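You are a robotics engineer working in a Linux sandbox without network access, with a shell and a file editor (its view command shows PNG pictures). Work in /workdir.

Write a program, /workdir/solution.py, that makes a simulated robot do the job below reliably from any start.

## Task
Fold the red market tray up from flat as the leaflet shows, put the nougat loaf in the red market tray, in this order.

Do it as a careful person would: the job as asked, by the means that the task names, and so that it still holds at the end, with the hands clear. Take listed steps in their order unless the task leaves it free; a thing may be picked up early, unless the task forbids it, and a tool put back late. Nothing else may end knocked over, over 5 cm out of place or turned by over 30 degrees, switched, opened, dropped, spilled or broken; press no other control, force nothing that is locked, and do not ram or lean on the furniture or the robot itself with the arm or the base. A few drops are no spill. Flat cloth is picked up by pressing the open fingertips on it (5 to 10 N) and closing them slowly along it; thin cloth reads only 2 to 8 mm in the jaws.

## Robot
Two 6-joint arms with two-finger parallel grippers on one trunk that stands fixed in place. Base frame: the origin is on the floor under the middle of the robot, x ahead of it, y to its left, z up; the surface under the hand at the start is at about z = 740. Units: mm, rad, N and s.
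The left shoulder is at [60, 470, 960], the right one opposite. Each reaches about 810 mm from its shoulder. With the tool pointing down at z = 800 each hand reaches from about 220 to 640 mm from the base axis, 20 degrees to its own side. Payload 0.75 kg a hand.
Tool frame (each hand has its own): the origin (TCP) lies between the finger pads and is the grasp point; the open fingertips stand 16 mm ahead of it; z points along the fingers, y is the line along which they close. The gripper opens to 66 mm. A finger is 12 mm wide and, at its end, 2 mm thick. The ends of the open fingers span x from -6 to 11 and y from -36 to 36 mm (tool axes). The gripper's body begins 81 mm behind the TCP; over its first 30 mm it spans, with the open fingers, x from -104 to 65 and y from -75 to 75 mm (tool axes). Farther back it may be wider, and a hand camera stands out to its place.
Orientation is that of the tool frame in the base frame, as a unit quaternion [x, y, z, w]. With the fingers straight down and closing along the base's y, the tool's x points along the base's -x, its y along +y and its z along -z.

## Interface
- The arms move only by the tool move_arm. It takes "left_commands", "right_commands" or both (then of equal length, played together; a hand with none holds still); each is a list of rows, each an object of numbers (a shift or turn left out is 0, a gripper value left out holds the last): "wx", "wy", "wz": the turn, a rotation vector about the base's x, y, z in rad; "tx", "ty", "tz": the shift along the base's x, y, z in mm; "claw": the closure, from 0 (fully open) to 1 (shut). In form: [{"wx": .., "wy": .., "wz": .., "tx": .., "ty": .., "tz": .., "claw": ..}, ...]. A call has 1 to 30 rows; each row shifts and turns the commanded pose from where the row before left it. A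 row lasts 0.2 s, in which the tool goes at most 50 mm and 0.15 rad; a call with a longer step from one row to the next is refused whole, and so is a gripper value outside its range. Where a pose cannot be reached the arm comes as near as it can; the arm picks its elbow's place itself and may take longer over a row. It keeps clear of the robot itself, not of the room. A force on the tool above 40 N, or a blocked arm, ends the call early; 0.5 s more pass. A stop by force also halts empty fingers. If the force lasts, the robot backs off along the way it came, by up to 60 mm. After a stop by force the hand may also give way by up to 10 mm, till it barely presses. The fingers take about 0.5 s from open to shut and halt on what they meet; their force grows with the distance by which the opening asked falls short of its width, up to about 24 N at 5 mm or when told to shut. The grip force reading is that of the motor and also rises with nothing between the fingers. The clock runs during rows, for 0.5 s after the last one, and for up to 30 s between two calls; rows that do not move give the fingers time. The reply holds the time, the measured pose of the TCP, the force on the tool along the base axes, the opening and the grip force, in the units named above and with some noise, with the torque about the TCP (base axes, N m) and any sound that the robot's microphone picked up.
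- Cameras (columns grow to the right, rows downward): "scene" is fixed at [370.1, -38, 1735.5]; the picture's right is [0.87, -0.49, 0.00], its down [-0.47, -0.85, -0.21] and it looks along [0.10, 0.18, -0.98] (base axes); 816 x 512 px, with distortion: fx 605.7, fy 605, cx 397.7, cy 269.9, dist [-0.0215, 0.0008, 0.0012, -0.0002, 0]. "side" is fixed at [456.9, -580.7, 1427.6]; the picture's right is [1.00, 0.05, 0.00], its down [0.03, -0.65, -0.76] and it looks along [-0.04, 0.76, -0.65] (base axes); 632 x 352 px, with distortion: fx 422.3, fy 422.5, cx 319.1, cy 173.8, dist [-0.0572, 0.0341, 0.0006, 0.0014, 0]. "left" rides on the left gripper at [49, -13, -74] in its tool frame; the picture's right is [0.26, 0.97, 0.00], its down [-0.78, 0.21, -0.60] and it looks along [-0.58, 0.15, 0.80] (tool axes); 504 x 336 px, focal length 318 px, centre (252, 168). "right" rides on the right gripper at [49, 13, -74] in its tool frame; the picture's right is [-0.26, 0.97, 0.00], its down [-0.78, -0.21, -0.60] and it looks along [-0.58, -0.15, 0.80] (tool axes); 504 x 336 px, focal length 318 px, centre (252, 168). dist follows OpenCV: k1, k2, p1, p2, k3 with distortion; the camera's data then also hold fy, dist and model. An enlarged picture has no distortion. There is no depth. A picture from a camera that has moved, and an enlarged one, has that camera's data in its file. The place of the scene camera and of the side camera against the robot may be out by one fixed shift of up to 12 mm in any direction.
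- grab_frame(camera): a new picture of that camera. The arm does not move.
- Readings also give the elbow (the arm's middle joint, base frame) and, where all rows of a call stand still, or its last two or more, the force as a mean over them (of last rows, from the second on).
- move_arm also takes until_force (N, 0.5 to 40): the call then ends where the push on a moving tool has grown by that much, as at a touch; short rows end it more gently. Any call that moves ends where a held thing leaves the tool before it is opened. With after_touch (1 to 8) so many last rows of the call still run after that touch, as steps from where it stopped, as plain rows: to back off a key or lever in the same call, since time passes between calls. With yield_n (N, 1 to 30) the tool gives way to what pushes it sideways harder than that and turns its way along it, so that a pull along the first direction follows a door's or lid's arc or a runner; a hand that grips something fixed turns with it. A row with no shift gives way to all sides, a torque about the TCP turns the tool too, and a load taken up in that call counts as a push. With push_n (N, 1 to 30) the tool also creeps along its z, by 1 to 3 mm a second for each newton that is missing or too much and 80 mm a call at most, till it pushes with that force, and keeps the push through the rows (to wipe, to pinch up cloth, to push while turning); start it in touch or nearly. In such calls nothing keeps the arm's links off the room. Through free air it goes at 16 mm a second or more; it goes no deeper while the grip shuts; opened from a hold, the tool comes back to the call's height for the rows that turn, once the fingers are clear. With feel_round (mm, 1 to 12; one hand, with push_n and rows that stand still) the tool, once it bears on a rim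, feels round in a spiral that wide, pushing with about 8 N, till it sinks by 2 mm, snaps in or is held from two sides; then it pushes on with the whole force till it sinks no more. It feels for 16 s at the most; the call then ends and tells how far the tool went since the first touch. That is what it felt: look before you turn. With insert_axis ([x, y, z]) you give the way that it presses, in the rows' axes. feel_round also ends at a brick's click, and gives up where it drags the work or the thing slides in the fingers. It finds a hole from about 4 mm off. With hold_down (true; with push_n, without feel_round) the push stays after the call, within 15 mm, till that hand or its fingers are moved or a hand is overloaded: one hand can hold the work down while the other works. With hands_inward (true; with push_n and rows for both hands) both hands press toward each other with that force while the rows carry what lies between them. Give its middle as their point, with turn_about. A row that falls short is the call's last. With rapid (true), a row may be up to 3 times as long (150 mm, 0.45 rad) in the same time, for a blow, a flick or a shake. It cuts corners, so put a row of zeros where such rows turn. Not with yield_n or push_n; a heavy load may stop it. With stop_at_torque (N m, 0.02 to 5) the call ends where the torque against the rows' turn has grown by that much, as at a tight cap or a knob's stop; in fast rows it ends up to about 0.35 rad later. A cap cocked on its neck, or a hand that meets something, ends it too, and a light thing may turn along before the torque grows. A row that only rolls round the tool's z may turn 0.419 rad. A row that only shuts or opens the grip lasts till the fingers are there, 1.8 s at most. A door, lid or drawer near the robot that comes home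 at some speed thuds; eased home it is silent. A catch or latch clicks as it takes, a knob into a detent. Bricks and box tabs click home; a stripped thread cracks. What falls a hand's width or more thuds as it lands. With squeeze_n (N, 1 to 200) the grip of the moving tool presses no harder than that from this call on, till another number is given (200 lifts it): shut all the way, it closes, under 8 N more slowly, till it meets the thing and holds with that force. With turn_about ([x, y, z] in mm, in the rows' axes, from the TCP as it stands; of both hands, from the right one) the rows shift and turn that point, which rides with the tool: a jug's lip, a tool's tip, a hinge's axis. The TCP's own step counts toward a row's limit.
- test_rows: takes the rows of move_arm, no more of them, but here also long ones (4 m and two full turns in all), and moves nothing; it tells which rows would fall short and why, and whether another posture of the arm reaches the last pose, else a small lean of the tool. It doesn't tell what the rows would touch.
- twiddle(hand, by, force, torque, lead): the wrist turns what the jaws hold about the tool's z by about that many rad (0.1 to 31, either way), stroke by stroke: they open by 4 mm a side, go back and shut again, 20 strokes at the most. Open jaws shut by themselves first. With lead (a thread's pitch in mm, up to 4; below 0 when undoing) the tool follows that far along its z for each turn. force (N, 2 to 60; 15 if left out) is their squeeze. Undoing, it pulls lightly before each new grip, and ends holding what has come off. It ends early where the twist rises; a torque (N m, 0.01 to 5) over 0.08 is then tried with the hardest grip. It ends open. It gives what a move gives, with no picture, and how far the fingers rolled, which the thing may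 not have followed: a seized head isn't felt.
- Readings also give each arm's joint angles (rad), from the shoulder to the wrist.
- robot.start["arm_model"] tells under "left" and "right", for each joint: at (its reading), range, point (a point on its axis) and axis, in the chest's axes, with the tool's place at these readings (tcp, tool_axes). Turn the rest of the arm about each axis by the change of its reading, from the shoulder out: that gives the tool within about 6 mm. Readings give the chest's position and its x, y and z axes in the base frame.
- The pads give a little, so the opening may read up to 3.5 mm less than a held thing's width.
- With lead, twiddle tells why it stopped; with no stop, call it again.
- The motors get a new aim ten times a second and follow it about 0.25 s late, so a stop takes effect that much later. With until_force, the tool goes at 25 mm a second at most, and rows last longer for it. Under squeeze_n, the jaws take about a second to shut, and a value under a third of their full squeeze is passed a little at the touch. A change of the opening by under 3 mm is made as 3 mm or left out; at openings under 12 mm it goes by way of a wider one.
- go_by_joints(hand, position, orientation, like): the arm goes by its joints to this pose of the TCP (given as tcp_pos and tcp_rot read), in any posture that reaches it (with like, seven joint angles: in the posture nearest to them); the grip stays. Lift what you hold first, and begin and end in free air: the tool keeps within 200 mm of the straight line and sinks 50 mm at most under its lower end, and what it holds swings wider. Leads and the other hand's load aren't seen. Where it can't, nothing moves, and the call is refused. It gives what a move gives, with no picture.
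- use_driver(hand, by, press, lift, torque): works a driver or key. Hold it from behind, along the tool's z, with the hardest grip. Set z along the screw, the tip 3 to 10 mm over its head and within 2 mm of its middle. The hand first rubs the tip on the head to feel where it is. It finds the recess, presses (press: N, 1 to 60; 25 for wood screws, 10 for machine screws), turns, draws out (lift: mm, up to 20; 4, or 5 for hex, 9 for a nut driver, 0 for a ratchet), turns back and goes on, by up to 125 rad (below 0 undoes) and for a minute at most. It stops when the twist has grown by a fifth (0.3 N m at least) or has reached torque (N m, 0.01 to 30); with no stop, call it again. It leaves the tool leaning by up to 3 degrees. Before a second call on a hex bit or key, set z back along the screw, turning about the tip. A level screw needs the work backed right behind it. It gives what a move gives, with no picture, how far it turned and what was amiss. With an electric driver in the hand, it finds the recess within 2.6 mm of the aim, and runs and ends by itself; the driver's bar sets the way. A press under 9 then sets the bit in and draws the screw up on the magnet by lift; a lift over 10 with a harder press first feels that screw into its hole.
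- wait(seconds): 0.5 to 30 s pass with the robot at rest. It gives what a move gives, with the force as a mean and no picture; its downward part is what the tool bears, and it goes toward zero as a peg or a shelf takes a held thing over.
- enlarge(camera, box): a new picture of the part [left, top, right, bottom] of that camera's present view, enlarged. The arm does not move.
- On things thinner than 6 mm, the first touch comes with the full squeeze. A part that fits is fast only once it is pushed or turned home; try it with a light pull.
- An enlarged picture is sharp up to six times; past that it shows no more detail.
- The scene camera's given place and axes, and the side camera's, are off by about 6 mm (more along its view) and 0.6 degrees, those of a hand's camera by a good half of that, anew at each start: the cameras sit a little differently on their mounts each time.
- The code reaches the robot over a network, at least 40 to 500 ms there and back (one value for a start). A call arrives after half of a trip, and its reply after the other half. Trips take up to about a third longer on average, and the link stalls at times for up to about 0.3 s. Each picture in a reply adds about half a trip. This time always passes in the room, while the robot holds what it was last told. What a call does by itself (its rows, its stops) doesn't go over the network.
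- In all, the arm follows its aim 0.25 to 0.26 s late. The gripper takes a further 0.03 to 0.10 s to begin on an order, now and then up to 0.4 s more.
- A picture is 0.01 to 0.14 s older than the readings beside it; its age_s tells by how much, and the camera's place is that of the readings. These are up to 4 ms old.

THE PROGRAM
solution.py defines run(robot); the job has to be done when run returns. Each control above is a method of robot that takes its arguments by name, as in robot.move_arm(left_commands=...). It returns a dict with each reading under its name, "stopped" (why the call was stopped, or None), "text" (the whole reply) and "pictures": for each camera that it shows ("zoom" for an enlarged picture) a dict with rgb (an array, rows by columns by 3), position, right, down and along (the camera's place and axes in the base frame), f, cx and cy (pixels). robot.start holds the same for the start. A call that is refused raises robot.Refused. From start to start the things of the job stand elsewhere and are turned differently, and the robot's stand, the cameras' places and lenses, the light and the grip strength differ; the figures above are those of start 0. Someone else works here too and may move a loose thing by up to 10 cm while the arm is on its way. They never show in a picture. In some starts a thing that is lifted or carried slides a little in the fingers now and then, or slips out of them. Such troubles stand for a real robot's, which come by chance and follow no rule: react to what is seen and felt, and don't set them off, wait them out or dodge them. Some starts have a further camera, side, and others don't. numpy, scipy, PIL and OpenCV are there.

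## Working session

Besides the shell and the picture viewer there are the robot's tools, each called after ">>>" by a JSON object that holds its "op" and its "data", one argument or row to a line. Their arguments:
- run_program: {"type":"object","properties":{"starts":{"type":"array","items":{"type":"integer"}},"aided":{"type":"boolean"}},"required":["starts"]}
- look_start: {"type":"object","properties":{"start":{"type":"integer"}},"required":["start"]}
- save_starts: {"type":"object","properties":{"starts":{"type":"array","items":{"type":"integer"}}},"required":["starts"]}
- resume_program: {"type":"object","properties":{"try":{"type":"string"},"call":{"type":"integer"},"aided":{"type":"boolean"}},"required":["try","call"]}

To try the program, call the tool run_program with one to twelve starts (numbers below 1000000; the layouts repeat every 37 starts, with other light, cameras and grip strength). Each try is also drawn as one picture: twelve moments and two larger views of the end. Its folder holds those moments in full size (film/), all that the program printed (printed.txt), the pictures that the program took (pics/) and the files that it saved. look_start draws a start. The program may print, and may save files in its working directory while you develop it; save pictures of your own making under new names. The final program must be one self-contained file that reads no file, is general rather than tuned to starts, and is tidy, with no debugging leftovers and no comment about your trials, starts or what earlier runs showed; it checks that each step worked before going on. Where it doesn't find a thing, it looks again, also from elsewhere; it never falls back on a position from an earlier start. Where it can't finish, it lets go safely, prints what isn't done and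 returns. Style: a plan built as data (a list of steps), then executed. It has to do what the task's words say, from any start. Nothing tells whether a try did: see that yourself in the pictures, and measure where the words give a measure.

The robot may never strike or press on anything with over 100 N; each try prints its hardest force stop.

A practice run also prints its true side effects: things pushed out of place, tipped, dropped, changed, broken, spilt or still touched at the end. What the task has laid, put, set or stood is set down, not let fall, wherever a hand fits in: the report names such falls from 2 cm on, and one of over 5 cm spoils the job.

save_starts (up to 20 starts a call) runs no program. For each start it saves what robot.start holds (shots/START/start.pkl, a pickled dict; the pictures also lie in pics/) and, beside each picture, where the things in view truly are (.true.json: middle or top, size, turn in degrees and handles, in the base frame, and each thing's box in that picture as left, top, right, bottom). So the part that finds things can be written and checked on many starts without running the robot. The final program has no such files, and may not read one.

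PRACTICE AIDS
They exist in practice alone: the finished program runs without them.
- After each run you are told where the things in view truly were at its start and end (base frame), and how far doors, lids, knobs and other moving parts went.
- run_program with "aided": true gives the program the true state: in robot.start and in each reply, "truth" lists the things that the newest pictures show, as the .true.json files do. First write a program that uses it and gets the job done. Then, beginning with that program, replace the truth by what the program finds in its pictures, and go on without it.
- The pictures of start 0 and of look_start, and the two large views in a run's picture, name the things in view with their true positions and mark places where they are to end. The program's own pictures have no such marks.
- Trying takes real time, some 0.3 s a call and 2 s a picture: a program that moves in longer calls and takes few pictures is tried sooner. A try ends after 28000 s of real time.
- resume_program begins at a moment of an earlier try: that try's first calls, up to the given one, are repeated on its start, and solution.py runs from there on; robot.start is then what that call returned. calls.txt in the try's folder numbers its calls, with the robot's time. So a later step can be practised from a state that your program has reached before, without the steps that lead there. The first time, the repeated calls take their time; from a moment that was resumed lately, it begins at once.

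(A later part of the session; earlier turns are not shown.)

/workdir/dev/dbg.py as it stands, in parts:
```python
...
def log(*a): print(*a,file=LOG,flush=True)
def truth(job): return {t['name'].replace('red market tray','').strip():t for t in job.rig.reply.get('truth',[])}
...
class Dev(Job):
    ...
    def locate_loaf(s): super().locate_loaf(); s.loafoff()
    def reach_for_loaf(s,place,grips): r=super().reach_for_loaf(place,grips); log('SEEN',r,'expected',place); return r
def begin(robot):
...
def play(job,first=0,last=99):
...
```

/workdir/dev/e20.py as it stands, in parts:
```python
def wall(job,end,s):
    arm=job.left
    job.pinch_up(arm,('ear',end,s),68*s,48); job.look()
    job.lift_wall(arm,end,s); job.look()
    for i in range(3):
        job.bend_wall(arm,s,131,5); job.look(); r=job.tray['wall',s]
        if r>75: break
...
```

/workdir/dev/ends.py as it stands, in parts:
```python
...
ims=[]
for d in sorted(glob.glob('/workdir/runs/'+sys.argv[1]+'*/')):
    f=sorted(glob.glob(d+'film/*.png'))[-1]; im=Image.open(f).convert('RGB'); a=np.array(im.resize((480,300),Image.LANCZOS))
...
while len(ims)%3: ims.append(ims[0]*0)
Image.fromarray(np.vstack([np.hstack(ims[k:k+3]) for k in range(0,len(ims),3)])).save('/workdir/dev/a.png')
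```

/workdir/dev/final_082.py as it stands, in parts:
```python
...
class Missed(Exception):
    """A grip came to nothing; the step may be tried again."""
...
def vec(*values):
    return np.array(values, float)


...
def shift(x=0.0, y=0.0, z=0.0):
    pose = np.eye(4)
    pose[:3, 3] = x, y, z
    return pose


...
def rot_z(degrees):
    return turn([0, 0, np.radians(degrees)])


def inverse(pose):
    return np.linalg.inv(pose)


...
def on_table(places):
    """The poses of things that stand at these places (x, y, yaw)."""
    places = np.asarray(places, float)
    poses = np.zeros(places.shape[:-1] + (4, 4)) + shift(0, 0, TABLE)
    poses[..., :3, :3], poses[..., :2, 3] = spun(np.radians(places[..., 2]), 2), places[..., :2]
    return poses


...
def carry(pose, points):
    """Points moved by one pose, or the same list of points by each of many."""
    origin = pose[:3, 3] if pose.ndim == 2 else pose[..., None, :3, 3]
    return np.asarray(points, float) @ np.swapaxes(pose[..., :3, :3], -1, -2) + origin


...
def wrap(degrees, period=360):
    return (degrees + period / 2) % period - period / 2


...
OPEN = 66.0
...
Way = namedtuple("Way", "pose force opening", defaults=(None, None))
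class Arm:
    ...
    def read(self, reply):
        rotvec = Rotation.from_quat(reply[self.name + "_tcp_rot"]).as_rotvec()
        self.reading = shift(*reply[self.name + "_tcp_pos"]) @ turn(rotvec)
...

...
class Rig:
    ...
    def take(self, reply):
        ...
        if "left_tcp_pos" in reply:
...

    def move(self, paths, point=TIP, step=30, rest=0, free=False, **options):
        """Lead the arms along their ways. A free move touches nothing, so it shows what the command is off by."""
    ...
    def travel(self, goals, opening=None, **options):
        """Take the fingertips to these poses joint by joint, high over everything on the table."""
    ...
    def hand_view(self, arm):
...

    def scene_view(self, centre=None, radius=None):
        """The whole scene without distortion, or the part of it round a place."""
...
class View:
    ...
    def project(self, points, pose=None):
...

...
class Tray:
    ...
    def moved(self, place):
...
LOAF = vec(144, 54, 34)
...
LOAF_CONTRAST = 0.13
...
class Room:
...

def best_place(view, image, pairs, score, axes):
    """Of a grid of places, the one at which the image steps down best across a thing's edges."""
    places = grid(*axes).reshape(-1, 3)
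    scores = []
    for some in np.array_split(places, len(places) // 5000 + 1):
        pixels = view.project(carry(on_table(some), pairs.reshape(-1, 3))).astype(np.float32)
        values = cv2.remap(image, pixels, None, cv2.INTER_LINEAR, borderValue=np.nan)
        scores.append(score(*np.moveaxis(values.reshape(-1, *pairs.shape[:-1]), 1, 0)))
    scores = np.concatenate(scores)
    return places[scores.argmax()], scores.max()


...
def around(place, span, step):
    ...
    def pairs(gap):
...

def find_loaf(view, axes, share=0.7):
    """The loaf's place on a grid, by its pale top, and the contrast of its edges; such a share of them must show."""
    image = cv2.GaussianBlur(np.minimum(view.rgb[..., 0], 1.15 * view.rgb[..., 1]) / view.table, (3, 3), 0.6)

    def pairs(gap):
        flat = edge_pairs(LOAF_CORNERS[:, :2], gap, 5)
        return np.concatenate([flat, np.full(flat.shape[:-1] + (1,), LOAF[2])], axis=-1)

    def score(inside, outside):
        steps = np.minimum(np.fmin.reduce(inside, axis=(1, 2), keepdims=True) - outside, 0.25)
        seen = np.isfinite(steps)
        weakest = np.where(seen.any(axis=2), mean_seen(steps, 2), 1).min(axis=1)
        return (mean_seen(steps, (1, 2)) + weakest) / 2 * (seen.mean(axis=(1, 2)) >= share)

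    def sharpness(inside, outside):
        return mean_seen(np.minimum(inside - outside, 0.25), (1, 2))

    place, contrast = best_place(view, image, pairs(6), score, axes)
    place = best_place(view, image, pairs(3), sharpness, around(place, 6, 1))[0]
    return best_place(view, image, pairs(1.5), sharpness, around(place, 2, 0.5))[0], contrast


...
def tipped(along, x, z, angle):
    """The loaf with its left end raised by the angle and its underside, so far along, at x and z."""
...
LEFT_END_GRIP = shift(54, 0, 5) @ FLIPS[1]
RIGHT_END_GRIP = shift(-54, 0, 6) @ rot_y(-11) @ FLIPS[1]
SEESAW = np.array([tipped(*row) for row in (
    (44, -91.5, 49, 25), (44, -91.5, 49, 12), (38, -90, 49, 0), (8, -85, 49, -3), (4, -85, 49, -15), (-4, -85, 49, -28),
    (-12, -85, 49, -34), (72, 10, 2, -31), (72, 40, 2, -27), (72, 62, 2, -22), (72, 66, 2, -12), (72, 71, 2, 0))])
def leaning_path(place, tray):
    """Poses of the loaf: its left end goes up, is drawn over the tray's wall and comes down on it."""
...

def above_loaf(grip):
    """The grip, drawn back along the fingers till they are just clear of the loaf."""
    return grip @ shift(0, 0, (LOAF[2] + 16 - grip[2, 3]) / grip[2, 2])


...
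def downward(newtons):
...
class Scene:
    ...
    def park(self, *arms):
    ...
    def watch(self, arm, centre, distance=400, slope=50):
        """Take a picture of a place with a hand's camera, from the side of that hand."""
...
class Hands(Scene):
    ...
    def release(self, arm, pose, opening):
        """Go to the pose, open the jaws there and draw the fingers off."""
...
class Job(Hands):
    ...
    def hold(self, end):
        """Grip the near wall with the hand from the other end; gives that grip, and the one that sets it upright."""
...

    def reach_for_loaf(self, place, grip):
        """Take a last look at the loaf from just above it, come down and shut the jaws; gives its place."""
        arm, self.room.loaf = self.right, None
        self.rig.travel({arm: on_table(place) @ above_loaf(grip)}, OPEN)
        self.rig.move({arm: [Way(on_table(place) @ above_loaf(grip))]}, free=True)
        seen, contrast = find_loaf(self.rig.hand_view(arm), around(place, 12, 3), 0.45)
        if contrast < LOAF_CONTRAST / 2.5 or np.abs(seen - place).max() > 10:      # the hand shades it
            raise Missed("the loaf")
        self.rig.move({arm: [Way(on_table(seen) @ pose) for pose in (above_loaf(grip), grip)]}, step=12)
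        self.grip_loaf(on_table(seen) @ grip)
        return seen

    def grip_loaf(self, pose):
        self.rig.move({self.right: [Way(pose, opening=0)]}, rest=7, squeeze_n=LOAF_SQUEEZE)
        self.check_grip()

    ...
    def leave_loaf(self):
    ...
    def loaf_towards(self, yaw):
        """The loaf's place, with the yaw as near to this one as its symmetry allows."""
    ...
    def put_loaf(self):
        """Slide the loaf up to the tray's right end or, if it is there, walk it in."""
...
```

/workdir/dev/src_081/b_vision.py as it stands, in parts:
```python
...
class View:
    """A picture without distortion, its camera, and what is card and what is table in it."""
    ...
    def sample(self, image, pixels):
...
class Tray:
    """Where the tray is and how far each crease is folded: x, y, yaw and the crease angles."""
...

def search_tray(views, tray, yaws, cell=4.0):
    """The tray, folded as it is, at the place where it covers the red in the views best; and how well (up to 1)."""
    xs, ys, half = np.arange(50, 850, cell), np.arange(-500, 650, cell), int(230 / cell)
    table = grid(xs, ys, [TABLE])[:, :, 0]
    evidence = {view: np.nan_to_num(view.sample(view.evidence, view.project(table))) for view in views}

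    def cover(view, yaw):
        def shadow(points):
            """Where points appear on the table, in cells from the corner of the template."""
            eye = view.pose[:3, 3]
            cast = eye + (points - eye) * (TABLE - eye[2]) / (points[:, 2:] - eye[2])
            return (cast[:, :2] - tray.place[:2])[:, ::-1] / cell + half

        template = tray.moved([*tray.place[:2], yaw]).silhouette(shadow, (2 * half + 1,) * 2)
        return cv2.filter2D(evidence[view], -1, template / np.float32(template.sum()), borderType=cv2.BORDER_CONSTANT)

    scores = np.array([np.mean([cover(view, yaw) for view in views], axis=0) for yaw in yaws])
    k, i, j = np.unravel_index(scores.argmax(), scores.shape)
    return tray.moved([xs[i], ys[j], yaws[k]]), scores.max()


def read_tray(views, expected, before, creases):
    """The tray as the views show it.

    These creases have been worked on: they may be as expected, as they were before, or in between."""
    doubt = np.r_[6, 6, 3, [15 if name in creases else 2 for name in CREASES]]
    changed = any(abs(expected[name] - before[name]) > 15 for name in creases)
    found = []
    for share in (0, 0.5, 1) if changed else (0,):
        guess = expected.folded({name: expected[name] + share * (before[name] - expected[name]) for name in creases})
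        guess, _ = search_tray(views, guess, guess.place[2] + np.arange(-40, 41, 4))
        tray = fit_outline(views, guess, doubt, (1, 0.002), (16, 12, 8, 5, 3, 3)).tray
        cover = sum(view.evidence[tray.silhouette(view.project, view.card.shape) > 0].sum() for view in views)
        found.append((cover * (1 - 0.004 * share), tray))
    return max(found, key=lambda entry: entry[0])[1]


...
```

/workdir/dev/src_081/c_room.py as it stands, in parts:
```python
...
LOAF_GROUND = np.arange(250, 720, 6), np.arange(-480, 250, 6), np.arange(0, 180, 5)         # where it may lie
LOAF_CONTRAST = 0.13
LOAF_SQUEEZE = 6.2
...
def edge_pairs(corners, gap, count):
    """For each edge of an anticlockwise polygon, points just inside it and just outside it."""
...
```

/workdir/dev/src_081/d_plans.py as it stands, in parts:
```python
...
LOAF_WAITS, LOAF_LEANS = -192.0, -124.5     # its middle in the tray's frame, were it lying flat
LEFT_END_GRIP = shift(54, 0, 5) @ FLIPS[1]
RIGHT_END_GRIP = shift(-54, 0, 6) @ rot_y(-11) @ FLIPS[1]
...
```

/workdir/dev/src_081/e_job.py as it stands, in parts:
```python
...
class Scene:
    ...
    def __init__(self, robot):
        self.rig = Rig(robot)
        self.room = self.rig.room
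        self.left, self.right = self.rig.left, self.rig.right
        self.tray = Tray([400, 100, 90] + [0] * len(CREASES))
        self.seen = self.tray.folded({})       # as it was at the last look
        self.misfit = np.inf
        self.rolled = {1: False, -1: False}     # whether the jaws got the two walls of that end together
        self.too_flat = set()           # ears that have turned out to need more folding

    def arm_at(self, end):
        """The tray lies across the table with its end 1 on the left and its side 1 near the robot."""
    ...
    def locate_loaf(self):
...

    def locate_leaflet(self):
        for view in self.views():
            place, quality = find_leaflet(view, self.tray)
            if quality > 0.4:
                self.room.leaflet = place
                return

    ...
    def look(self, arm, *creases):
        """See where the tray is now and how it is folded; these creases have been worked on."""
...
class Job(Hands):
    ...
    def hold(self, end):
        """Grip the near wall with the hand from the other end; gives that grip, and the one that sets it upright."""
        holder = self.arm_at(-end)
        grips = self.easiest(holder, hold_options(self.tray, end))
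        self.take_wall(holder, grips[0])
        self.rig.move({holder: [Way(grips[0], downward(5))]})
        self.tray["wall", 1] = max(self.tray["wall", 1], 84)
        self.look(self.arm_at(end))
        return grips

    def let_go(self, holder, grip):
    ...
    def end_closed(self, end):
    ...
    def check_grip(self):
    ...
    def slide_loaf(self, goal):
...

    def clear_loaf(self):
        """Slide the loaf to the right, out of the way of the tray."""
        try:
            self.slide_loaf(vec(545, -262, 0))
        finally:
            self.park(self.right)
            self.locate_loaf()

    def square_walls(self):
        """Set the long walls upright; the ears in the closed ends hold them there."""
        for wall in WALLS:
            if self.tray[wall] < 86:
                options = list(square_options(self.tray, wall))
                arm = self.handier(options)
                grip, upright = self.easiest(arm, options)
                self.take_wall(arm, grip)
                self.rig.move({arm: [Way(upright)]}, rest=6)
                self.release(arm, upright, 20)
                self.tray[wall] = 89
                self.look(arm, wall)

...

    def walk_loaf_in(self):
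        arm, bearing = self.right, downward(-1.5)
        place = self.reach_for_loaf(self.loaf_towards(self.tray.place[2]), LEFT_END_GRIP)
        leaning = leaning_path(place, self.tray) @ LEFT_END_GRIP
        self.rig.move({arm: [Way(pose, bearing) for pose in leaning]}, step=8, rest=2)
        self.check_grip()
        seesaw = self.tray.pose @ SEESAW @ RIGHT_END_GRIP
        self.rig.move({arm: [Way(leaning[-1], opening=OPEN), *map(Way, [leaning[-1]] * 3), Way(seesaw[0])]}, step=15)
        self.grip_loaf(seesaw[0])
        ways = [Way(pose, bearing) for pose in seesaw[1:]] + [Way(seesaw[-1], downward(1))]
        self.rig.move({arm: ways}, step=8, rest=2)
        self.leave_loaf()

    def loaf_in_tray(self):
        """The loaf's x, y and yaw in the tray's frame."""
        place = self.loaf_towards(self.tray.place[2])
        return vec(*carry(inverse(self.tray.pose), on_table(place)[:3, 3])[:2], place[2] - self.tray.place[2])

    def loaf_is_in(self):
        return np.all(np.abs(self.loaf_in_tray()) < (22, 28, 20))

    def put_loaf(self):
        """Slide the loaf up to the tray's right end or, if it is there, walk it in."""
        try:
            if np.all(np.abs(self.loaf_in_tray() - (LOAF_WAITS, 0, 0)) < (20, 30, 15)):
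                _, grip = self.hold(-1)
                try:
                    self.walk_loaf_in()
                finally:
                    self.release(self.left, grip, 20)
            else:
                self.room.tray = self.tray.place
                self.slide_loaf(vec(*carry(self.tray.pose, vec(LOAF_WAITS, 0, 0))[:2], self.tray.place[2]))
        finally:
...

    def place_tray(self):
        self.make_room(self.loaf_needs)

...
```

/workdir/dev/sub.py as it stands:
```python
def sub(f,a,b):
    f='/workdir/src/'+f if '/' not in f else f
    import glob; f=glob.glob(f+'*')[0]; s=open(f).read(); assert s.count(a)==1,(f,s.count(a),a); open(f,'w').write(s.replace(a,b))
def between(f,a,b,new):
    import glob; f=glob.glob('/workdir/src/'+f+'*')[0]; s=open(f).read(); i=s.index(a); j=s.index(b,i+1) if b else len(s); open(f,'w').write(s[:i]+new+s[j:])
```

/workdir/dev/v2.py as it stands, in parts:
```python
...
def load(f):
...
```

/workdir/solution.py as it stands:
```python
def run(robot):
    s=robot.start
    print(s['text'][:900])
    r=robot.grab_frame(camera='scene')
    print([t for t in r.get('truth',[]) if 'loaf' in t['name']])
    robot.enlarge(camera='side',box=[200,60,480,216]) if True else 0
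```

```bash
cd /workdir && cp dev/final_082.py solution.py && cp -r src dev/src_082 && python3 - <<'E'
exec(open('dev/sub.py').read())
sub('c_','def best_place(view, image, pairs, score, axes):','def best_place(view, image, pairs, score, axes, posed=on_table):')
sub('c_','view.project(carry(on_table(some), pairs','view.project(carry(posed(some), pairs')
sub('c_','def find_loaf(view, axes, share=0.7):','def find_loaf(view, axes, share=0.7, posed=on_table):')
sub('c_','''best_place(view, image, pairs(6), score, axes)
    place = best_place(view, image, pairs(3), sharpness, around(place, 6, 1))[0]
    return best_place(view, image, pairs(1.5), sharpness, around(place, 2, 0.5))[0], contrast''','''best_place(view, image, pairs(6), score, axes, posed)
    place = best_place(view, image, pairs(3), sharpness, around(place, 6, 1), posed)[0]
    return best_place(view, image, pairs(1.5), sharpness, around(place, 2, 0.5), posed)[0], contrast''')
sub('d_','''def above_loaf(grip):''','''def on_wall(tray):
    """What on_table is for a loaf that lies flat, for one that leans on the tray's right end wall.

    Its place is how far along it the wall touches (below 0 it leans from inside), and its y and yaw in the tray."""
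    origin = tray.pose

    def pose(place):
        along, across, yaw = place
        x, rise = (-92, 49) if along > 0 else (-85, -47)
        angle = np.degrees(np.arcsin(rise / (LOAF[0] / 2 + abs(along))))
        return origin @ shift(x, across) @ rot_z(yaw) @ tipped(along, 0, 49, angle)

    return lambda places: np.apply_along_axis(pose, -1, places)


def above_loaf(grip):''')
between('e_','    def reach_for_loaf(self, place, grip):','    def grip_loaf(','''    def reach_for_loaf(self, place, grip, posed=on_table):
        """Take a last look at the loaf from just above it, come down and shut the jaws; gives its place."""
        arm, self.room.loaf = self.right, None
        self.rig.travel({arm: posed(place) @ above_loaf(grip)}, OPEN)
        self.rig.move({arm: [Way(posed(place) @ above_loaf(grip))]}, free=True)
        seen, contrast = find_loaf(self.rig.hand_view(arm), around(place, 12, 3), 0.45, posed)
        if contrast < LOAF_CONTRAST / 2.5 or np.abs(seen - place).max() > 10:      # the hand shades it
            raise Missed("the loaf")
        self.rig.move({arm: [Way(posed(seen) @ pose) for pose in (above_loaf(grip), grip)]}, step=12)
        self.grip_loaf(posed(seen) @ grip)
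        return seen

''')
E
sed -i 's/def reach_for_loaf(s,place,grips): r=super().reach_for_loaf(place,grips)/def reach_for_loaf(s,place,grips,*a): r=super().reach_for_loaf(place,grips,*a)/' dev/dbg.py
cat > dev/l1.py <<'E'
def true_lean(job):
    job.rig.take(job.rig.robot.enlarge(camera='scene',box=[0,0,600,380])) if 'nougat loaf' not in truth(job) else 0
    t=truth(job)['nougat loaf']; c=carry(inverse(job.tray.pose),np.array(t['centre'])+[*job.off[:2],0]); yaw=wrap(t['yaw']-job.tray.place[2],180)
    f=on_wall(job.tray); A=np.arange(-72,73); d=[np.linalg.norm((carry(inverse(job.tray.pose)@f(vec(a,0,0)),vec(0,0,17))-c)[[0,2]]) for a in A]
    return vec(A[np.argmin(d)],c[1],yaw),min(d),c,t['tilt']
N=[0]
def snap(job):
    job.park(job.right); centre=carry(job.tray.pose,vec(-70,0,0))
    hand=job.watch(job.right,centre); job.park(job.right); vs=[job.rig.scene_view(),job.rig.scene_view(centre,250),hand]
    tl=true_lean(job); log('TRUE',tl); N[0]+=1
    pickle.dump(dict(views=[(v.rgb.astype('u1'),v.pose,v.focal,v.centre) for v in vs],tray=job.tray.values,true=tl),open('lean%d.pkl'%N[0],'wb'))
    return tl[0]
def run(robot):
    job=begin(robot); job.put_loaf(); arm,bearing=job.right,downward(-1.5)
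    _,grip=job.hold(-1)
    place=job.reach_for_loaf(job.loaf_towards(job.tray.place[2]),LEFT_END_GRIP)
    t2=job.tray.moved([*carry(job.tray.pose,vec(-18,0,0))[:2],job.tray.place[2]])
    job.rig.move({arm:[Way(p,bearing) for p in leaning_path(place,t2)@LEFT_END_GRIP]},step=8,rest=2)
    job.leave_loaf()
    for cut in (2,3,6,7,8,8.3,11):
        job.release(job.left,grip,20); job.park(job.left)
        place=snap(job); _,grip=job.hold(-1); f=on_wall(job.tray)
        try: place=job.reach_for_loaf(place,RIGHT_END_GRIP,f)
        except Missed: log('MISSED'); job.rig.move({arm:[Way(f(place)@p) for p in (above_loaf(RIGHT_END_GRIP),RIGHT_END_GRIP)]},step=12); job.grip_loaf(f(place)@RIGHT_END_GRIP)
        rows=list(SEESAW[:int(cut)+1])
        if cut==3: rows[-1]=tipped(25,-91,49,10)
        if cut==8.3: rows.append(tipped(72,46,2,-24))
        x=(inverse(job.tray.pose)@f(place))[0,3]; rows=[r for r in rows if r[0,3]>x+3] or rows[-1:]
        job.rig.move({arm:[Way(job.tray.pose@r@RIGHT_END_GRIP,bearing) for r in rows]},step=8,rest=2); job.leave_loaf()
    job.release(job.left,grip,20); job.park(job.left); snap(job)
E
python3 dev/mk.py l1 081_start1132 s10
```

```text
runs/081_start1132/s10.state 405
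```

>>> {"op": "resume_program", "data": {
  "try": "081_start1132",
  "call": 405,
  "aided": true
}}

```text
start 1132: the program crashed; ended at 1614 s after 154 calls; force stops 0; side effects: none; picture: runs/085_start1132/film.png
truly, at the start (base frame, mm): red market tray middle [465.0, 173.0, 741.0], turned 98.0 degrees; nougat loaf middle [566.0, -189.0, 757.0], turned -109.0 degrees; red market tray inside top [461.0, 172.0, 742.0], turned 98.0 degrees; red market tray right wall top middle [445.0, 312.0, 741.0], turned to -0.0 degrees (shut 90.0, open 0.0); red market tray right outer wall middle [448.0, 286.0, 741.0], turned to 0.0 degrees (shut 90.0, open 0.0); red market tray right inner wall middle [441.0, 337.0, 741.0], turned to -0.0 degrees (shut 90.0, open 0.0); red market tray right back ear middle [376.0, 271.0, 741.0], turned to 0.0 degrees (shut 90.0, open 0.0); red market tray right front ear middle [522.0, 293.0, 741.0], turned to 0.0 degrees (shut 90.0, open 0.0); red market tray back wall middle [390.0, 162.0, 741.0], turned to -0.0 degrees (shut 90.0, open 0.0); red market tray front wall middle [540.0, 184.0, 741.0], turned to -0.0 degrees (shut 90.0, open 0.0); red market tray left back ear middle [408.0, 52.0, 741.0], turned to 0.0 degrees (shut 90.0, open 0.0); red market tray left outer wall middle [482.0, 60.0, 741.0], turned to 0.0 degrees (shut 90.0, open 0.0); red market tray left front ear middle [555.0, 74.0, 741.0], turned to -0.0 degrees (shut 90.0, open 0.0); red market tray left wall top middle [486.0, 34.0, 741.0], turned to -0.0 degrees (shut 90.0, open 0.0); red market tray left inner wall middle [490.0, 9.0, 741.0], turned to -0.0 degrees (shut 90.0, open 0.0); leaflet middle [783.0, 114.0, 873.0], turned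 -76.0 degrees
truly, at the end (base frame, mm): red market tray middle [398.0, -49.0, 741.0], turned 88.0 degrees; nougat loaf middle [398.0, -81.0, 785.0], turned -92.0 degrees; red market tray inside top [394.0, -49.0, 742.0], turned 88.0 degrees; red market tray right wall top middle [401.0, 40.0, 788.0], turned to 88.2 degrees (shut 90.0, open 0.0); red market tray right front ear middle [431.0, 38.0, 763.0], turned to 89.4 degrees (shut 90.0, open 0.0); red market tray front wall middle [450.0, -51.0, 765.0], turned to 89.7 degrees (shut 90.0, open 0.0); red market tray right inner wall middle [401.0, 37.0, 765.0], turned to 90.9 degrees (shut 90.0, open 0.0); red market tray right outer wall middle [401.0, 42.0, 765.0], turned to 89.4 degrees (shut 90.0, open 0.0); red market tray right back ear middle [371.0, 40.0, 762.0], turned to 89.5 degrees (shut 90.0, open 0.0); red market tray back wall middle [346.0, -47.0, 764.0], turned to 90.8 degrees (shut 90.0, open 0.0); red market tray left wall top middle [394.0, -138.0, 788.0], turned to 92.2 degrees (shut 90.0, open 0.0); red market tray left front ear middle [424.0, -139.0, 763.0], turned to 89.4 degrees (shut 90.0, open 0.0); red market tray left inner wall middle [394.0, -135.0, 765.0], turned to 87.2 degrees (shut 90.0, open 0.0); red market tray left outer wall middle [394.0, -140.0, 765.0], turned to 89.4 degrees (shut 90.0, open 0.0); red market tray left back ear middle [365.0, -137.0, 762.0], turned to 89.5 degrees (shut 90.0, open 0.0); leaflet middle [783.0, 114.0, 873.0], turned -76.0 degrees
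truly, parts that move: red market tray right wall top turns from 90 (shut) to 0 (open) degrees: -0 at the start, -0 to 128.6 on the way, 88.2 at the end; red market tray right outer wall turns from 90 (shut) to 0 (open) degrees: 0 at the start, -4.9 to 90.6 on the way, 89.4 at the end; red market tray right inner wall turns from 90 (shut) to 0 (open) degrees: -0 at the start, -0 to 117.4 on the way, 90.9 at the end; red market tray right back ear turns from 90 (shut) to 0 (open) degrees: 0 at the start, 0 to 144.9 on the way, 89.5 at the end; red market tray right front ear turns from 90 (shut) to 0 (open) degrees: 0 at the start, 0 to 143.9 on the way, 89.4 at the end; red market tray back wall turns from 90 (shut) to 0 (open) degrees: -0 at the start, -0.2 to 130.3 on the way, 90.8 at the end; red market tray front wall turns from 90 (shut) to 0 (open) degrees: -0 at the start, -0.2 to 131.9 on the way, 89.7 at the end; red market tray left back ear turns from 90 (shut) to 0 (open) degrees: 0 at the start, -1.1 to 145.3 on the way, 89.5 at the end
Traceback (most recent call last):
  File "solution.py", line 1785, in run
    place=snap(job); _,grip=job.hold(-1); f=on_wall(job.tray)
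                            ~~~~~~~~^^^^
  File "solution.py", line 1369, in hold
    self.take_wall(holder, grips[0])
    ~~~~~~~~~~~~~~^^^^^^^^^^^^^^^^^^
  File "solution.py", line 1243, in take_wall
    raise Missed("a long wall")
<run_path>.Missed: a long wall
```

```bash
cd /workdir && cp dev/final_082.py solution.py && grep -v "travel<\|approach<" runs/085_start1132/log.txt | cut -c1-170 | grep "TRUE\|SEEN\|MISSED\|take_wall\|TEXT\|LOOK\|grip_loaf"
```

```text
   410 grip_loaf<reach_for_loaf  r e[1,2,-3] r[0,0,0] F[2,-1,4] w45.1 | 
SEEN [ 546.  -262.5    2. ] expected [ 549.5 -261.     1.5]
   419 shut<take_wall  l e[-1,-2,2] r[0,0,0] F[2,2,2] w0.6 | @397,-49/90
LOOK 423 @396,-51/89 w+=93 e++=87 e-+=90 w-=89 e+-=90 e--=90 o+=86 t+=65 i+=95 o-=92 t-=82 i-=94
   429 grip_loaf<reach_for_loaf  r e[0,1,-1] r[0,0,0] F[-2,2,3] w45.4 | loaf393,-239,757/-89 t0
SEEN [ 393.5 -237.5   90.5] expected [ 396.  -239.    90.5]
TRUE (array([60. ,  0.9, -0.8]), np.float64(0.5448135595181028), array([-154.2,    0.9,   42. ]), 21)
   445 shut<take_wall  l e[0,-3,1] r[-1,0,0] F[4,3,2] w0.6 | 
LOOK 449 @396,-52/88 w+=93 e++=87 e-+=90 w-=89 e+-=90 e--=90 o+=85 t+=65 i+=95 o-=93 t-=82 i-=94
   455 grip_loaf<reach_for_loaf  r e[-1,-1,-1] r[0,0,0] F[-1,2,2] w45.8 | 
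SEEN [58.  -3.1 -2.3] expected [60.   0.9 -0.8]
TRUE (array([40. , -1.6, -0.4]), np.float64(1.814720208465034), array([-135.1,   -1.6,   45. ]), 25)
   471 shut<take_wall  l e[0,-2,0] r[0,0,0] F[5,4,3] w1.0 | 
LOOK 475 @396,-52/88 w+=93 e++=87 e-+=90 w-=88 e+-=90 e--=90 o+=85 t+=65 i+=95 o-=93 t-=82 i-=94
   481 grip_loaf<reach_for_loaf  r e[1,-3,-1] r[-1,0,0] F[-2,1,3] w45.1 | loaf399,-187,786/-94 t25
SEEN [40.  -6.1 -3.4] expected [40.  -1.6 -0.4]
TRUE (array([30. , -2.5, -0.3]), np.float64(1.7133516462270941), array([-125.6,   -2.5,   48. ]), 27)
   497 shut<take_wall  l e[0,-1,1] r[0,0,0] F[4,3,3] w0.6 | 
LOOK 501 @396,-51/88 w+=93 e++=87 e-+=90 w-=89 e+-=90 e--=90 o+=85 t+=64 i+=95 o-=94 t-=82 i-=94
   507 grip_loaf<reach_for_loaf  r e[0,-1,0] r[-1,0,0] F[-2,2,2] w44.8 | loaf398,-177,788/-93 t27
SEEN [28.  -5.5 -1.8] expected [30.  -2.5 -0.3]
TRUE (array([-51. ,  -2. ,  -0.3]), np.float64(0.4881660437119854), array([-30.9,  -2. ,  45. ]), 22)
   524 shut<take_wall  l e[0,-3,0] r[0,0,0] F[5,3,2] w0.6 | 
LOOK 528 @838,380/72 w+=93 e++=87 e-+=90 w-=89 e+-=90 e--=90 o+=85 t+=64 i+=95 o-=94 t-=82 i-=94
   TEXT 532 right hand out of reach, approached as far as the arm can: row 1 (row 1: joint 2 at its end (1 is at the shoulder); short by 49.0 mm and 0.052 rad)
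MISSED
   TEXT 534 right hand out of reach, approached as far as the arm can: row 1 (row 1: joint 2 at its end (1 is at the shoulder); short by 49.0 mm and 0.052 rad)
   TEXT 535 right hand out of reach, approached as far as the arm can: row 1 (row 1: joint 2 at its end (1 is at the shoulder); short by 48.0 mm and 0.0 rad)
   535 grip_loaf<<module>  r e[-456,234,6] r[3,-1,-1] F[3,-2,0] w51.8 | 
   TEXT 537 right hand out of reach, approached as far as the arm can: row 7 (row 7: the arm is stretched; short by 23.0 mm and 0.017 rad)
   TEXT 546 right hand out of reach, approached as far as the arm can: row 1 (row 1: the arm is stretched; short by 49.0 mm and 0.0 rad)
TRUE (array([ 72. , 278.9,  15.7]), np.float64(407.4868430508744), array([-572.9,  278.9,   45. ]), 22)
   TEXT 552 left hand out of reach, approached as far as the arm can: row 1 (row 1: joint 2 at its end (1 is at the shoulder); short by 49.0 mm and 0.105 rad)
   TEXT 553 left hand out of reach, approached as far as the arm can: row 1 (row 1: joint 2 at its end (1 is at the shoulder); short by 49.0 mm and 0.105 rad)
   554 shut<take_wall  l e[-37,177,44] r[1,-5,-1] F[2,-3,1] w0.0 | 
   555 release<take_wall  l e[-40,189,37] r[1,-6,-2] F[1,-1,-1] w40.0 | 
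   TEXT 556 left hand out of reach, approached as far as the arm can: row 1 (row 1: joint 2 at its end (1 is at the shoulder); short by 50.0 mm and 0.017 rad)
LOOK 559 @813,-60/104 w+=100 e++=87 e-+=90 w-=89 e+-=90 e--=90 o+=85 t+=64 i+=95 o-=94 t-=82 i-=94
```

```bash
cd /workdir && python3 - <<'E'
exec(open('dev/sub.py').read())
sub('b_','''def search_tray(views, tray, yaws, cell=4.0):
    """The tray, folded as it is, at the place where it covers the red in the views best; and how well (up to 1)."""''','''def search_tray(views, tray, yaws, radius=np.inf, cell=4.0):
    """The tray, folded as it is, at the place in a radius where it covers the red best; and how well (up to 1)."""''')
sub('b_','''    k, i, j = np.unravel_index(''','''    scores[:, np.linalg.norm(table[..., :2] - tray.place[:2], axis=-1) > radius] = -1
    k, i, j = np.unravel_index(''')
sub('b_','''    found = []
    for share in (0, 0.5, 1)''','''    found, radius = [], 150 + math.dist(expected.place[:2], before.place[:2])
    for share in (0, 0.5, 1)''')
sub('b_','guess.place[2] + np.arange(-40, 41, 4))','guess.place[2] + np.arange(-40, 41, 4), radius)')
E
cat > dev/v7.py <<'E'
import glob,pickle,sys,time
exec(''.join(open(f).read() for f in sorted(glob.glob('/workdir/src/[a-y]_*.py'))))
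np.set_printoptions(precision=1,suppress=True)
def V(t): return View(dict(rgb=t[0],f=t[2],cx=t[3][0]+.5,cy=t[3][1]+.5),t[1])
def sharp(view,pose,gap=2):
    image = cv2.GaussianBlur(np.minimum(view.rgb[..., 0], 1.15 * view.rgb[..., 1]) / view.table, (3, 3), 0.6)
    flat=edge_pairs(LOAF_CORNERS[:,:2],gap,5); p=np.concatenate([flat,np.full(flat.shape[:-1]+(1,),34.)],-1)
    v=view.sample(image,view.project(carry(pose,p.reshape(-1,3)))).reshape(p.shape[:-1]); return np.nanmean(np.minimum(v[0]-v[1],.25))
ims=[]
for r in sys.argv[1:]:
  for f in sorted(glob.glob('/workdir/runs/'+r+'*/lean*.pkl')):
    d=pickle.load(open(f,'rb')); tray=Tray(d['tray'])
    if tray.place[0]>600: continue
    print(f.split('runs/')[1],'true',d['true'][0],'%.1f'%d['true'][1],d['true'][2]); row=[]
    for n,t in zip(('scene','zoom','hand'),d['views']):
        v=V(t); p,c=find_loaf(v,LOAF_GROUND); w=on_wall(tray); q,e=find_loaf(v,(np.arange(-68,69,4),np.arange(-20,21,4),np.arange(-12,13,4)),posed=w)
        loc=carry(inverse(tray.pose),on_table(p)[:3,3])[:2]
        print('   %5s flat %s c%.3f s%.3f | lean %s c%.3f s%.3f'%(n,loc,c,sharp(v,on_table(p)),q,e,sharp(v,w(q))))
        a=t[0].copy()
        for P,col in((on_table(p),(0,255,0)),(w(q),(0,0,255))): cv2.polylines(a,[np.int32(v.project(carry(P,LOAF_CORNERS)))],True,col,1)
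        if n!='scene': row.append(cv2.resize(a,(400,260),interpolation=cv2.INTER_AREA))
    ims.append(np.vstack(row))
ims=ims[-8:]
while len(ims)%4: ims.append(ims[0]*0)
cv2.imwrite('/workdir/dev/a.png',np.vstack([np.hstack(ims[k:k+4]) for k in range(0,len(ims),4)])[...,::-1])
E
python3 dev/v7.py 085
```

```text
085_start1132/lean1.pkl true [60.   0.9 -0.8] 0.5 [-154.2    0.9   42. ]
   scene flat [-401.3  -85.7] c0.044 s0.114 | lean [58.5 -0.5 -1. ] c0.236 s0.250
    zoom flat [-401.8  -86.3] c0.039 s0.126 | lean [58.5 -1.  -1. ] c0.246 s0.248
    hand flat [-156.9    0.2] c0.096 s0.163 | lean [58.  0. -2.] c0.250 s0.250
085_start1132/lean2.pkl true [40.  -1.6 -0.4] 1.8 [-135.1   -1.6   45. ]
   scene flat [-399.   -88.6] c0.043 s0.115 | lean [38.5 -2.  -0.5] c0.225 s0.248
    zoom flat [-399.5  -89.1] c0.043 s0.125 | lean [38. -2.  0.] c0.226 s0.247
    hand flat [-206.6 -103.8] c0.064 s0.099 | lean [38.5 -1.5  0. ] c0.250 s0.250
085_start1132/lean3.pkl true [30.  -2.5 -0.3] 1.7 [-125.6   -2.5   48. ]
   scene flat [-400.   -89.7] c0.040 s0.121 | lean [28.  -4.5  0. ] c0.240 s0.208
    zoom flat [-401.   -89.7] c0.041 s0.126 | lean [25.  -3.5  0. ] c0.250 s0.187
    hand flat [-128.4   -2.3] c0.059 s0.160 | lean [28.  -3.  -0.5] c0.250 s0.250
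085_start1132/lean4.pkl true [-51.   -2.   -0.3] 0.5 [-30.9  -2.   45. ]
   scene flat [-27.  -8.] c0.205 s0.237 | lean [-52.   -2.5  -0.5] c0.250 s0.250
    zoom flat [-27.  -8.] c0.195 s0.224 | lean [-52.5  -1.5  -0.5] c0.250 s0.250
    hand flat [-213.3 -104. ] c0.052 s0.089 | lean [-54.5  -2.    1.5] c0.173 s0.177
```

View /workdir/dev/a.png

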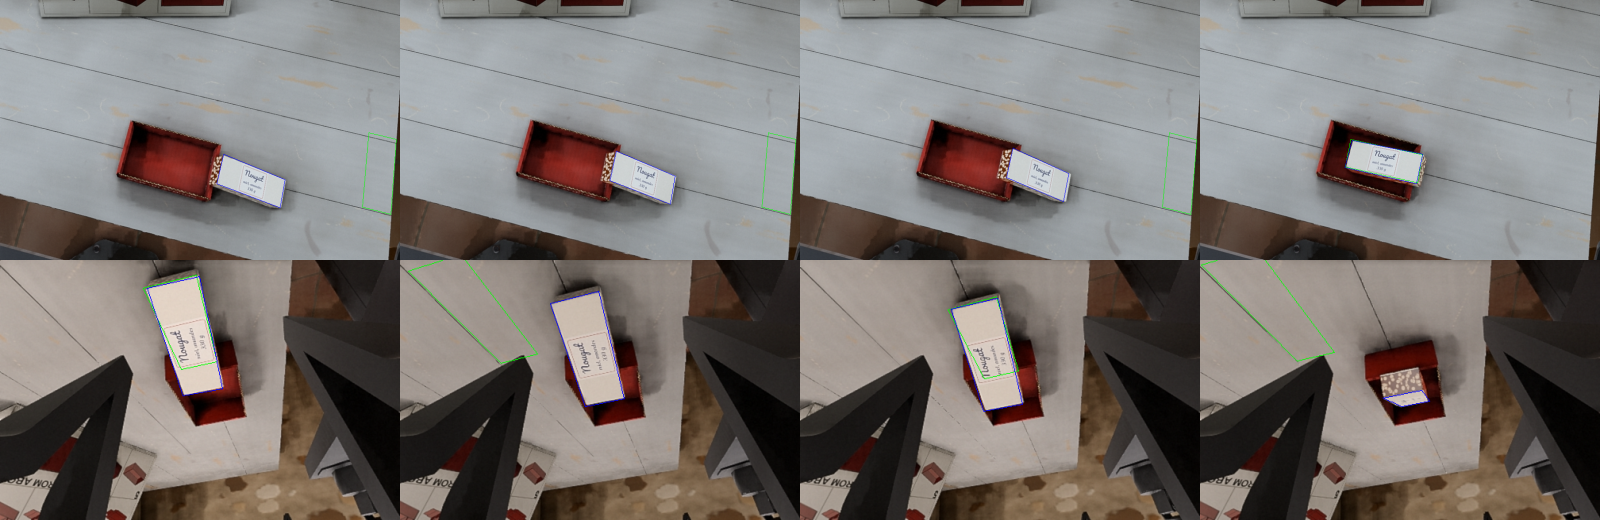

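```bash
cd /workdir && python3 - <<'E'
exec(open('dev/sub.py').read())
sub('c_','''LOAF_CONTRAST = 0.13''','''LOAF_ON_WALL = np.arange(-68, 69, 4), np.arange(-20, 21, 4), np.arange(-12, 13, 4)          # where it may lean
LOAF_CONTRAST = 0.13''')
sub('e_','''        self.too_flat = set()           # ears that have turned out to need more folding
''','''        self.too_flat = set()           # ears that have turned out to need more folding
        self.leaning = None             # the loaf's place, if it has been left leaning on the tray's wall
''')
sub('e_','''    def locate_leaflet(self):''','''    def locate_loaf_at_tray(self):
        """A view from the side tells whether the loaf lies flat or leans on the wall."""
        view = self.watch(self.right, carry(self.tray.pose, vec(-70, 0, 0)), 400, 35)
        self.park(self.left, self.right)
        self.leaning, contrast = find_loaf(view, LOAF_ON_WALL, posed=on_wall(self.tray))
        if contrast < max(LOAF_CONTRAST, find_loaf(view, LOAF_GROUND)[1]):
            self.leaning = None
            self.locate_loaf()

    def locate_leaflet(self):''')
sub('e_','''        self.tray["wall", 1] = max(self.tray["wall", 1], 84)
        self.look(self.arm_at(end))
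''','''        self.tray["wall", 1] = max(self.tray["wall", 1], 84)
        if self.leaning is None:
            self.look(self.arm_at(end))
''')
between('e_','    def walk_loaf_in(self):','    def loaf_in_tray(','''    def lean_loaf(self):
        """Lean the loaf on the wall by its left end and take it by its right end."""
        place = self.reach_for_loaf(self.loaf_towards(self.tray.place[2]), LEFT_END_GRIP)
        path = leaning_path(place, self.tray) @ LEFT_END_GRIP
        self.rig.move({self.right: [Way(pose, LOAF_SHARE) for pose in path]}, step=8, rest=2)
        self.check_grip()
        grip = self.tray.pose @ SEESAW[0] @ RIGHT_END_GRIP
        self.rig.move({self.right: [Way(path[-1], opening=OPEN), *map(Way, [path[-1]] * 3), Way(grip)]}, step=15)
        self.grip_loaf(grip)

    def walk_loaf_in(self):
        if self.leaning is None:
            self.lean_loaf()
            seesaw = SEESAW[1:]
        else:
            posed = on_wall(self.tray)
            start = inverse(self.tray.pose) @ posed(self.reach_for_loaf(self.leaning, RIGHT_END_GRIP, posed))
            seesaw = SEESAW[SEESAW[:, 0, 3] > start[0, 3] + 3]
        path = self.tray.pose @ seesaw @ RIGHT_END_GRIP
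        ways = [Way(pose, LOAF_SHARE) for pose in path] + [Way(path[-1], downward(1))]
        self.rig.move({self.right: ways}, step=8, rest=2)
        self.leave_loaf()

''')
between('e_','    def loaf_is_in(self):','    def place_tray(','''    def loaf_is_in(self):
        return self.leaning is None and np.all(np.abs(self.loaf_in_tray()) < (22, 28, 20))

    def put_loaf(self):
        """Slide the loaf up to the tray's right end or, if it is there, walk it in."""
        if self.leaning is None and np.any(np.abs(self.loaf_in_tray() - (LOAF_WAITS, 0, 0)) > (20, 30, 15)):
            return self.move_loaf(vec(*carry(self.tray.pose, vec(LOAF_WAITS, 0, 0))[:2], self.tray.place[2]))
        _, grip = self.hold(-1)
        try:
            self.walk_loaf_in()
        finally:
            self.release(self.left, grip, 20)
            self.locate_loaf_at_tray()

''')
between('e_','    def clear_loaf(self):','    def square_walls(','''    def move_loaf(self, goal):
        self.room.tray = self.tray.place if self.end_closed(-1) else None
        try:
            self.slide_loaf(goal)
        finally:
            self.room.tray = None
            self.park(self.left, self.right)
            self.locate_loaf()

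    def clear_loaf(self):
        """Slide the loaf to the right, out of the way of the tray."""
        self.move_loaf(vec(545, -262, 0))

''')
sub('d_','''LEFT_END_GRIP = shift''','''LOAF_SHARE = vec(0, 0, 1.5)                 # the part of its weight that the hand bears meanwhile
LEFT_END_GRIP = shift''')
E
cat > dev/l2.py <<'E'
CUTS=list(CUTS_)
class T(Dev):
    def locate_loaf_at_tray(s):
        super().locate_loaf_at_tray(); t=truth(s)['nougat loaf']
        log('ATTRAY',s.leaning,'true',carry(inverse(s.tray.pose),np.array(t['centre'])+[*s.off[:2],0]),t['tilt'])
_fl=find_loaf
def find_loaf(view,axes,share=0.7,posed=on_table):
    r=_fl(view,axes,share,posed); log('   FIND','flat' if posed is on_table else 'lean',r[0],'%.3f'%r[1]); return r
_mv=Rig.move
def _cut(s,paths,*a,**k):
    who=inspect.stack(0)[1].function
    if CUTS and who==CUTS[0][0] and k.get('step')==8:
        n=CUTS.pop(0)[1]; paths={arm:w[:n] for arm,w in paths.items()}; _mv(s,paths,step=8); s.job.leave_loaf(); raise Missed('cut')
    return _mv(s,paths,*a,**k)
Rig.move=_cut
def run(robot):
    job=begin(robot); job.__class__=T; play(job,11)
E
sed "s/CUTS_/[('lean_loaf',-1),('walk_loaf_in',-6),('walk_loaf_in',1)]/" dev/l2.py > dev/l3.py; python3 dev/mk.py l3 081_start1132 s10
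```

```text
runs/081_start1132/s10.state 405
```

>>> {"op": "resume_program", "data": {
  "try": "081_start1132",
  "call": 405,
  "aided": true
}}

```text
start 1132: the program ran to its end; ended at 1464 s after 92 calls; force stops 0; side effects: none; picture: runs/086_start1132/film.png
truly, at the start (base frame, mm): red market tray middle [465.0, 173.0, 741.0], turned 98.0 degrees; nougat loaf middle [566.0, -189.0, 757.0], turned -109.0 degrees; red market tray inside top [461.0, 172.0, 742.0], turned 98.0 degrees; red market tray right wall top middle [445.0, 312.0, 741.0], turned to -0.0 degrees (shut 90.0, open 0.0); red market tray right outer wall middle [448.0, 286.0, 741.0], turned to 0.0 degrees (shut 90.0, open 0.0); red market tray right inner wall middle [441.0, 337.0, 741.0], turned to -0.0 degrees (shut 90.0, open 0.0); red market tray right back ear middle [376.0, 271.0, 741.0], turned to 0.0 degrees (shut 90.0, open 0.0); red market tray right front ear middle [522.0, 293.0, 741.0], turned to 0.0 degrees (shut 90.0, open 0.0); red market tray back wall middle [390.0, 162.0, 741.0], turned to -0.0 degrees (shut 90.0, open 0.0); red market tray front wall middle [540.0, 184.0, 741.0], turned to -0.0 degrees (shut 90.0, open 0.0); red market tray left back ear middle [408.0, 52.0, 741.0], turned to 0.0 degrees (shut 90.0, open 0.0); red market tray left outer wall middle [482.0, 60.0, 741.0], turned to 0.0 degrees (shut 90.0, open 0.0); red market tray left front ear middle [555.0, 74.0, 741.0], turned to -0.0 degrees (shut 90.0, open 0.0); red market tray left wall top middle [486.0, 34.0, 741.0], turned to -0.0 degrees (shut 90.0, open 0.0); red market tray left inner wall middle [490.0, 9.0, 741.0], turned to -0.0 degrees (shut 90.0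, open 0.0); leaflet middle [783.0, 114.0, 873.0], turned -76.0 degrees
truly, at the end (base frame, mm): red market tray middle [394.0, -50.0, 741.0], turned 88.0 degrees; nougat loaf middle [393.0, -56.0, 759.0], turned -92.0 degrees; red market tray inside top [390.0, -50.0, 742.0], turned 88.0 degrees; red market tray left wall top middle [391.0, -139.0, 788.0], turned to 92.8 degrees (shut 90.0, open 0.0); red market tray left back ear middle [361.0, -138.0, 763.0], turned to 89.5 degrees (shut 90.0, open 0.0); red market tray left outer wall middle [391.0, -141.0, 765.0], turned to 89.5 degrees (shut 90.0, open 0.0); red market tray left inner wall middle [391.0, -137.0, 765.0], turned to 87.5 degrees (shut 90.0, open 0.0); red market tray left front ear middle [421.0, -140.0, 763.0], turned to 89.4 degrees (shut 90.0, open 0.0); red market tray back wall middle [342.0, -49.0, 764.0], turned to 90.7 degrees (shut 90.0, open 0.0); red market tray right wall top middle [397.0, 38.0, 788.0], turned to 88.2 degrees (shut 90.0, open 0.0); red market tray right outer wall middle [397.0, 41.0, 765.0], turned to 89.4 degrees (shut 90.0, open 0.0)
truly, parts that move: red market tray right wall top turns from 90 (shut) to 0 (open) degrees: -0 at the start, -0 to 88.2 on the way, 88.2 at the end; red market tray right outer wall turns from 90 (shut) to 0 (open) degrees: 0 at the start, 0 to 89.4 on the way, 89.4 at the end; red market tray right inner wall turns from 90 (shut) to 0 (open) degrees: -0 at the start, -0 to 91.2 on the way, 90.9 at the end; red market tray right back ear turns from 90 (shut) to 0 (open) degrees: 0 at the start, 0 to 89.5 on the way, 89.5 at the end; red market tray right front ear turns from 90 (shut) to 0 (open) degrees: 0 at the start, 0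 to 89.4 on the way, 89.4 at the end; red market tray back wall turns from 90 (shut) to 0 (open) degrees: -0 at the start, -0 to 91.6 on the way, 90.7 at the end; red market tray front wall turns from 90 (shut) to 0 (open) degrees: -0 at the start, -0 to 89.6 on the way, 89.3 at the end; red market tray left back ear turns from 90 (shut) to 0 (open) degrees: 0 at the start, 0 to 90 on the way, 89.5 at the end
put the loaf in the tray: missed cut
put the loaf in the tray: missed cut
put the loaf in the tray: missed cut
finished @395,-51/89 w+=93 e++=87 e-+=90 w-=89 e+-=90 e--=90 o+=86 t+=65 i+=95 o-=92 t-=82 i-=94
```

```bash
cd /workdir && grep "FIND\|ATTRAY\|SEEN\|TEXT\|strain" runs/086_start1132/log.txt | cut -c1-150; sed "s/CUTS_/[('lean_loaf',-6),('walk_loaf_in',3),('walk_loaf_in',-4)]/" dev/l2.py > dev/l3.py; python3 dev/mk.py l3 081_start1325 s10; cat runs/081_start1402/s10.state | grep -o "'calls': [0-9]*"
```

```text
 * slide_loaf right option 0 strain 0.63
   FIND flat [ 546. -263.    2.] 0.250
SEEN [ 546. -263.    2.] expected [ 549.5 -261.     1.5]
   FIND flat [ 396.  -241.    90.5] 0.250
 * hold left option 0 strain 0.59
   FIND flat [ 394.  -238.5   90. ] 0.250
SEEN [ 394.  -238.5   90. ] expected [ 396.  -241.    90.5]
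   FIND lean [44.  -0.5 -1. ] 0.250
   FIND flat [ 401.5 -155.    83.5] 0.093
ATTRAY [44.  -0.5 -1. ] true [-141.8   -1.3   44. ] 23
 * hold left option 0 strain 0.58
   FIND lean [45.5 -4.5 -3. ] 0.250
SEEN [45.5 -4.5 -3. ] expected [44.  -0.5 -1. ]
   FIND lean [-48.   -2.5   0. ] 0.250
   FIND flat [ 587.  -217.5  106. ] 0.042
ATTRAY [-48.   -2.5   0. ] true [-35.8  -2.5  46. ] 23
 * hold left option 0 strain 0.58
   FIND lean [-50.5  -1.   -4. ] 0.242
SEEN [-50.5  -1.   -4. ] expected [-48.   -2.5   0. ]
   FIND lean [-63.   -3.5   1. ] 0.250
   FIND flat [ 499.5 -239.    90.5] 0.059
ATTRAY [-63.   -3.5   1. ] true [-20.7  -3.2  43. ] 20
 * hold left option 0 strain 0.58
   FIND lean [-68.   -3.5   0.5] 0.248
SEEN [-68.   -3.5   0.5] expected [-63.   -3.5   1. ]
   FIND lean [ 64.    5.5 -16.5] -0.000
   FIND flat [391.5 -52.   88.5] 0.250
   FIND flat [393.  -57.5  88. ] 0.250
ATTRAY None true [-4.8  2.  19. ] 0
runs/081_start1325/s10.state 400
'calls': 408
```

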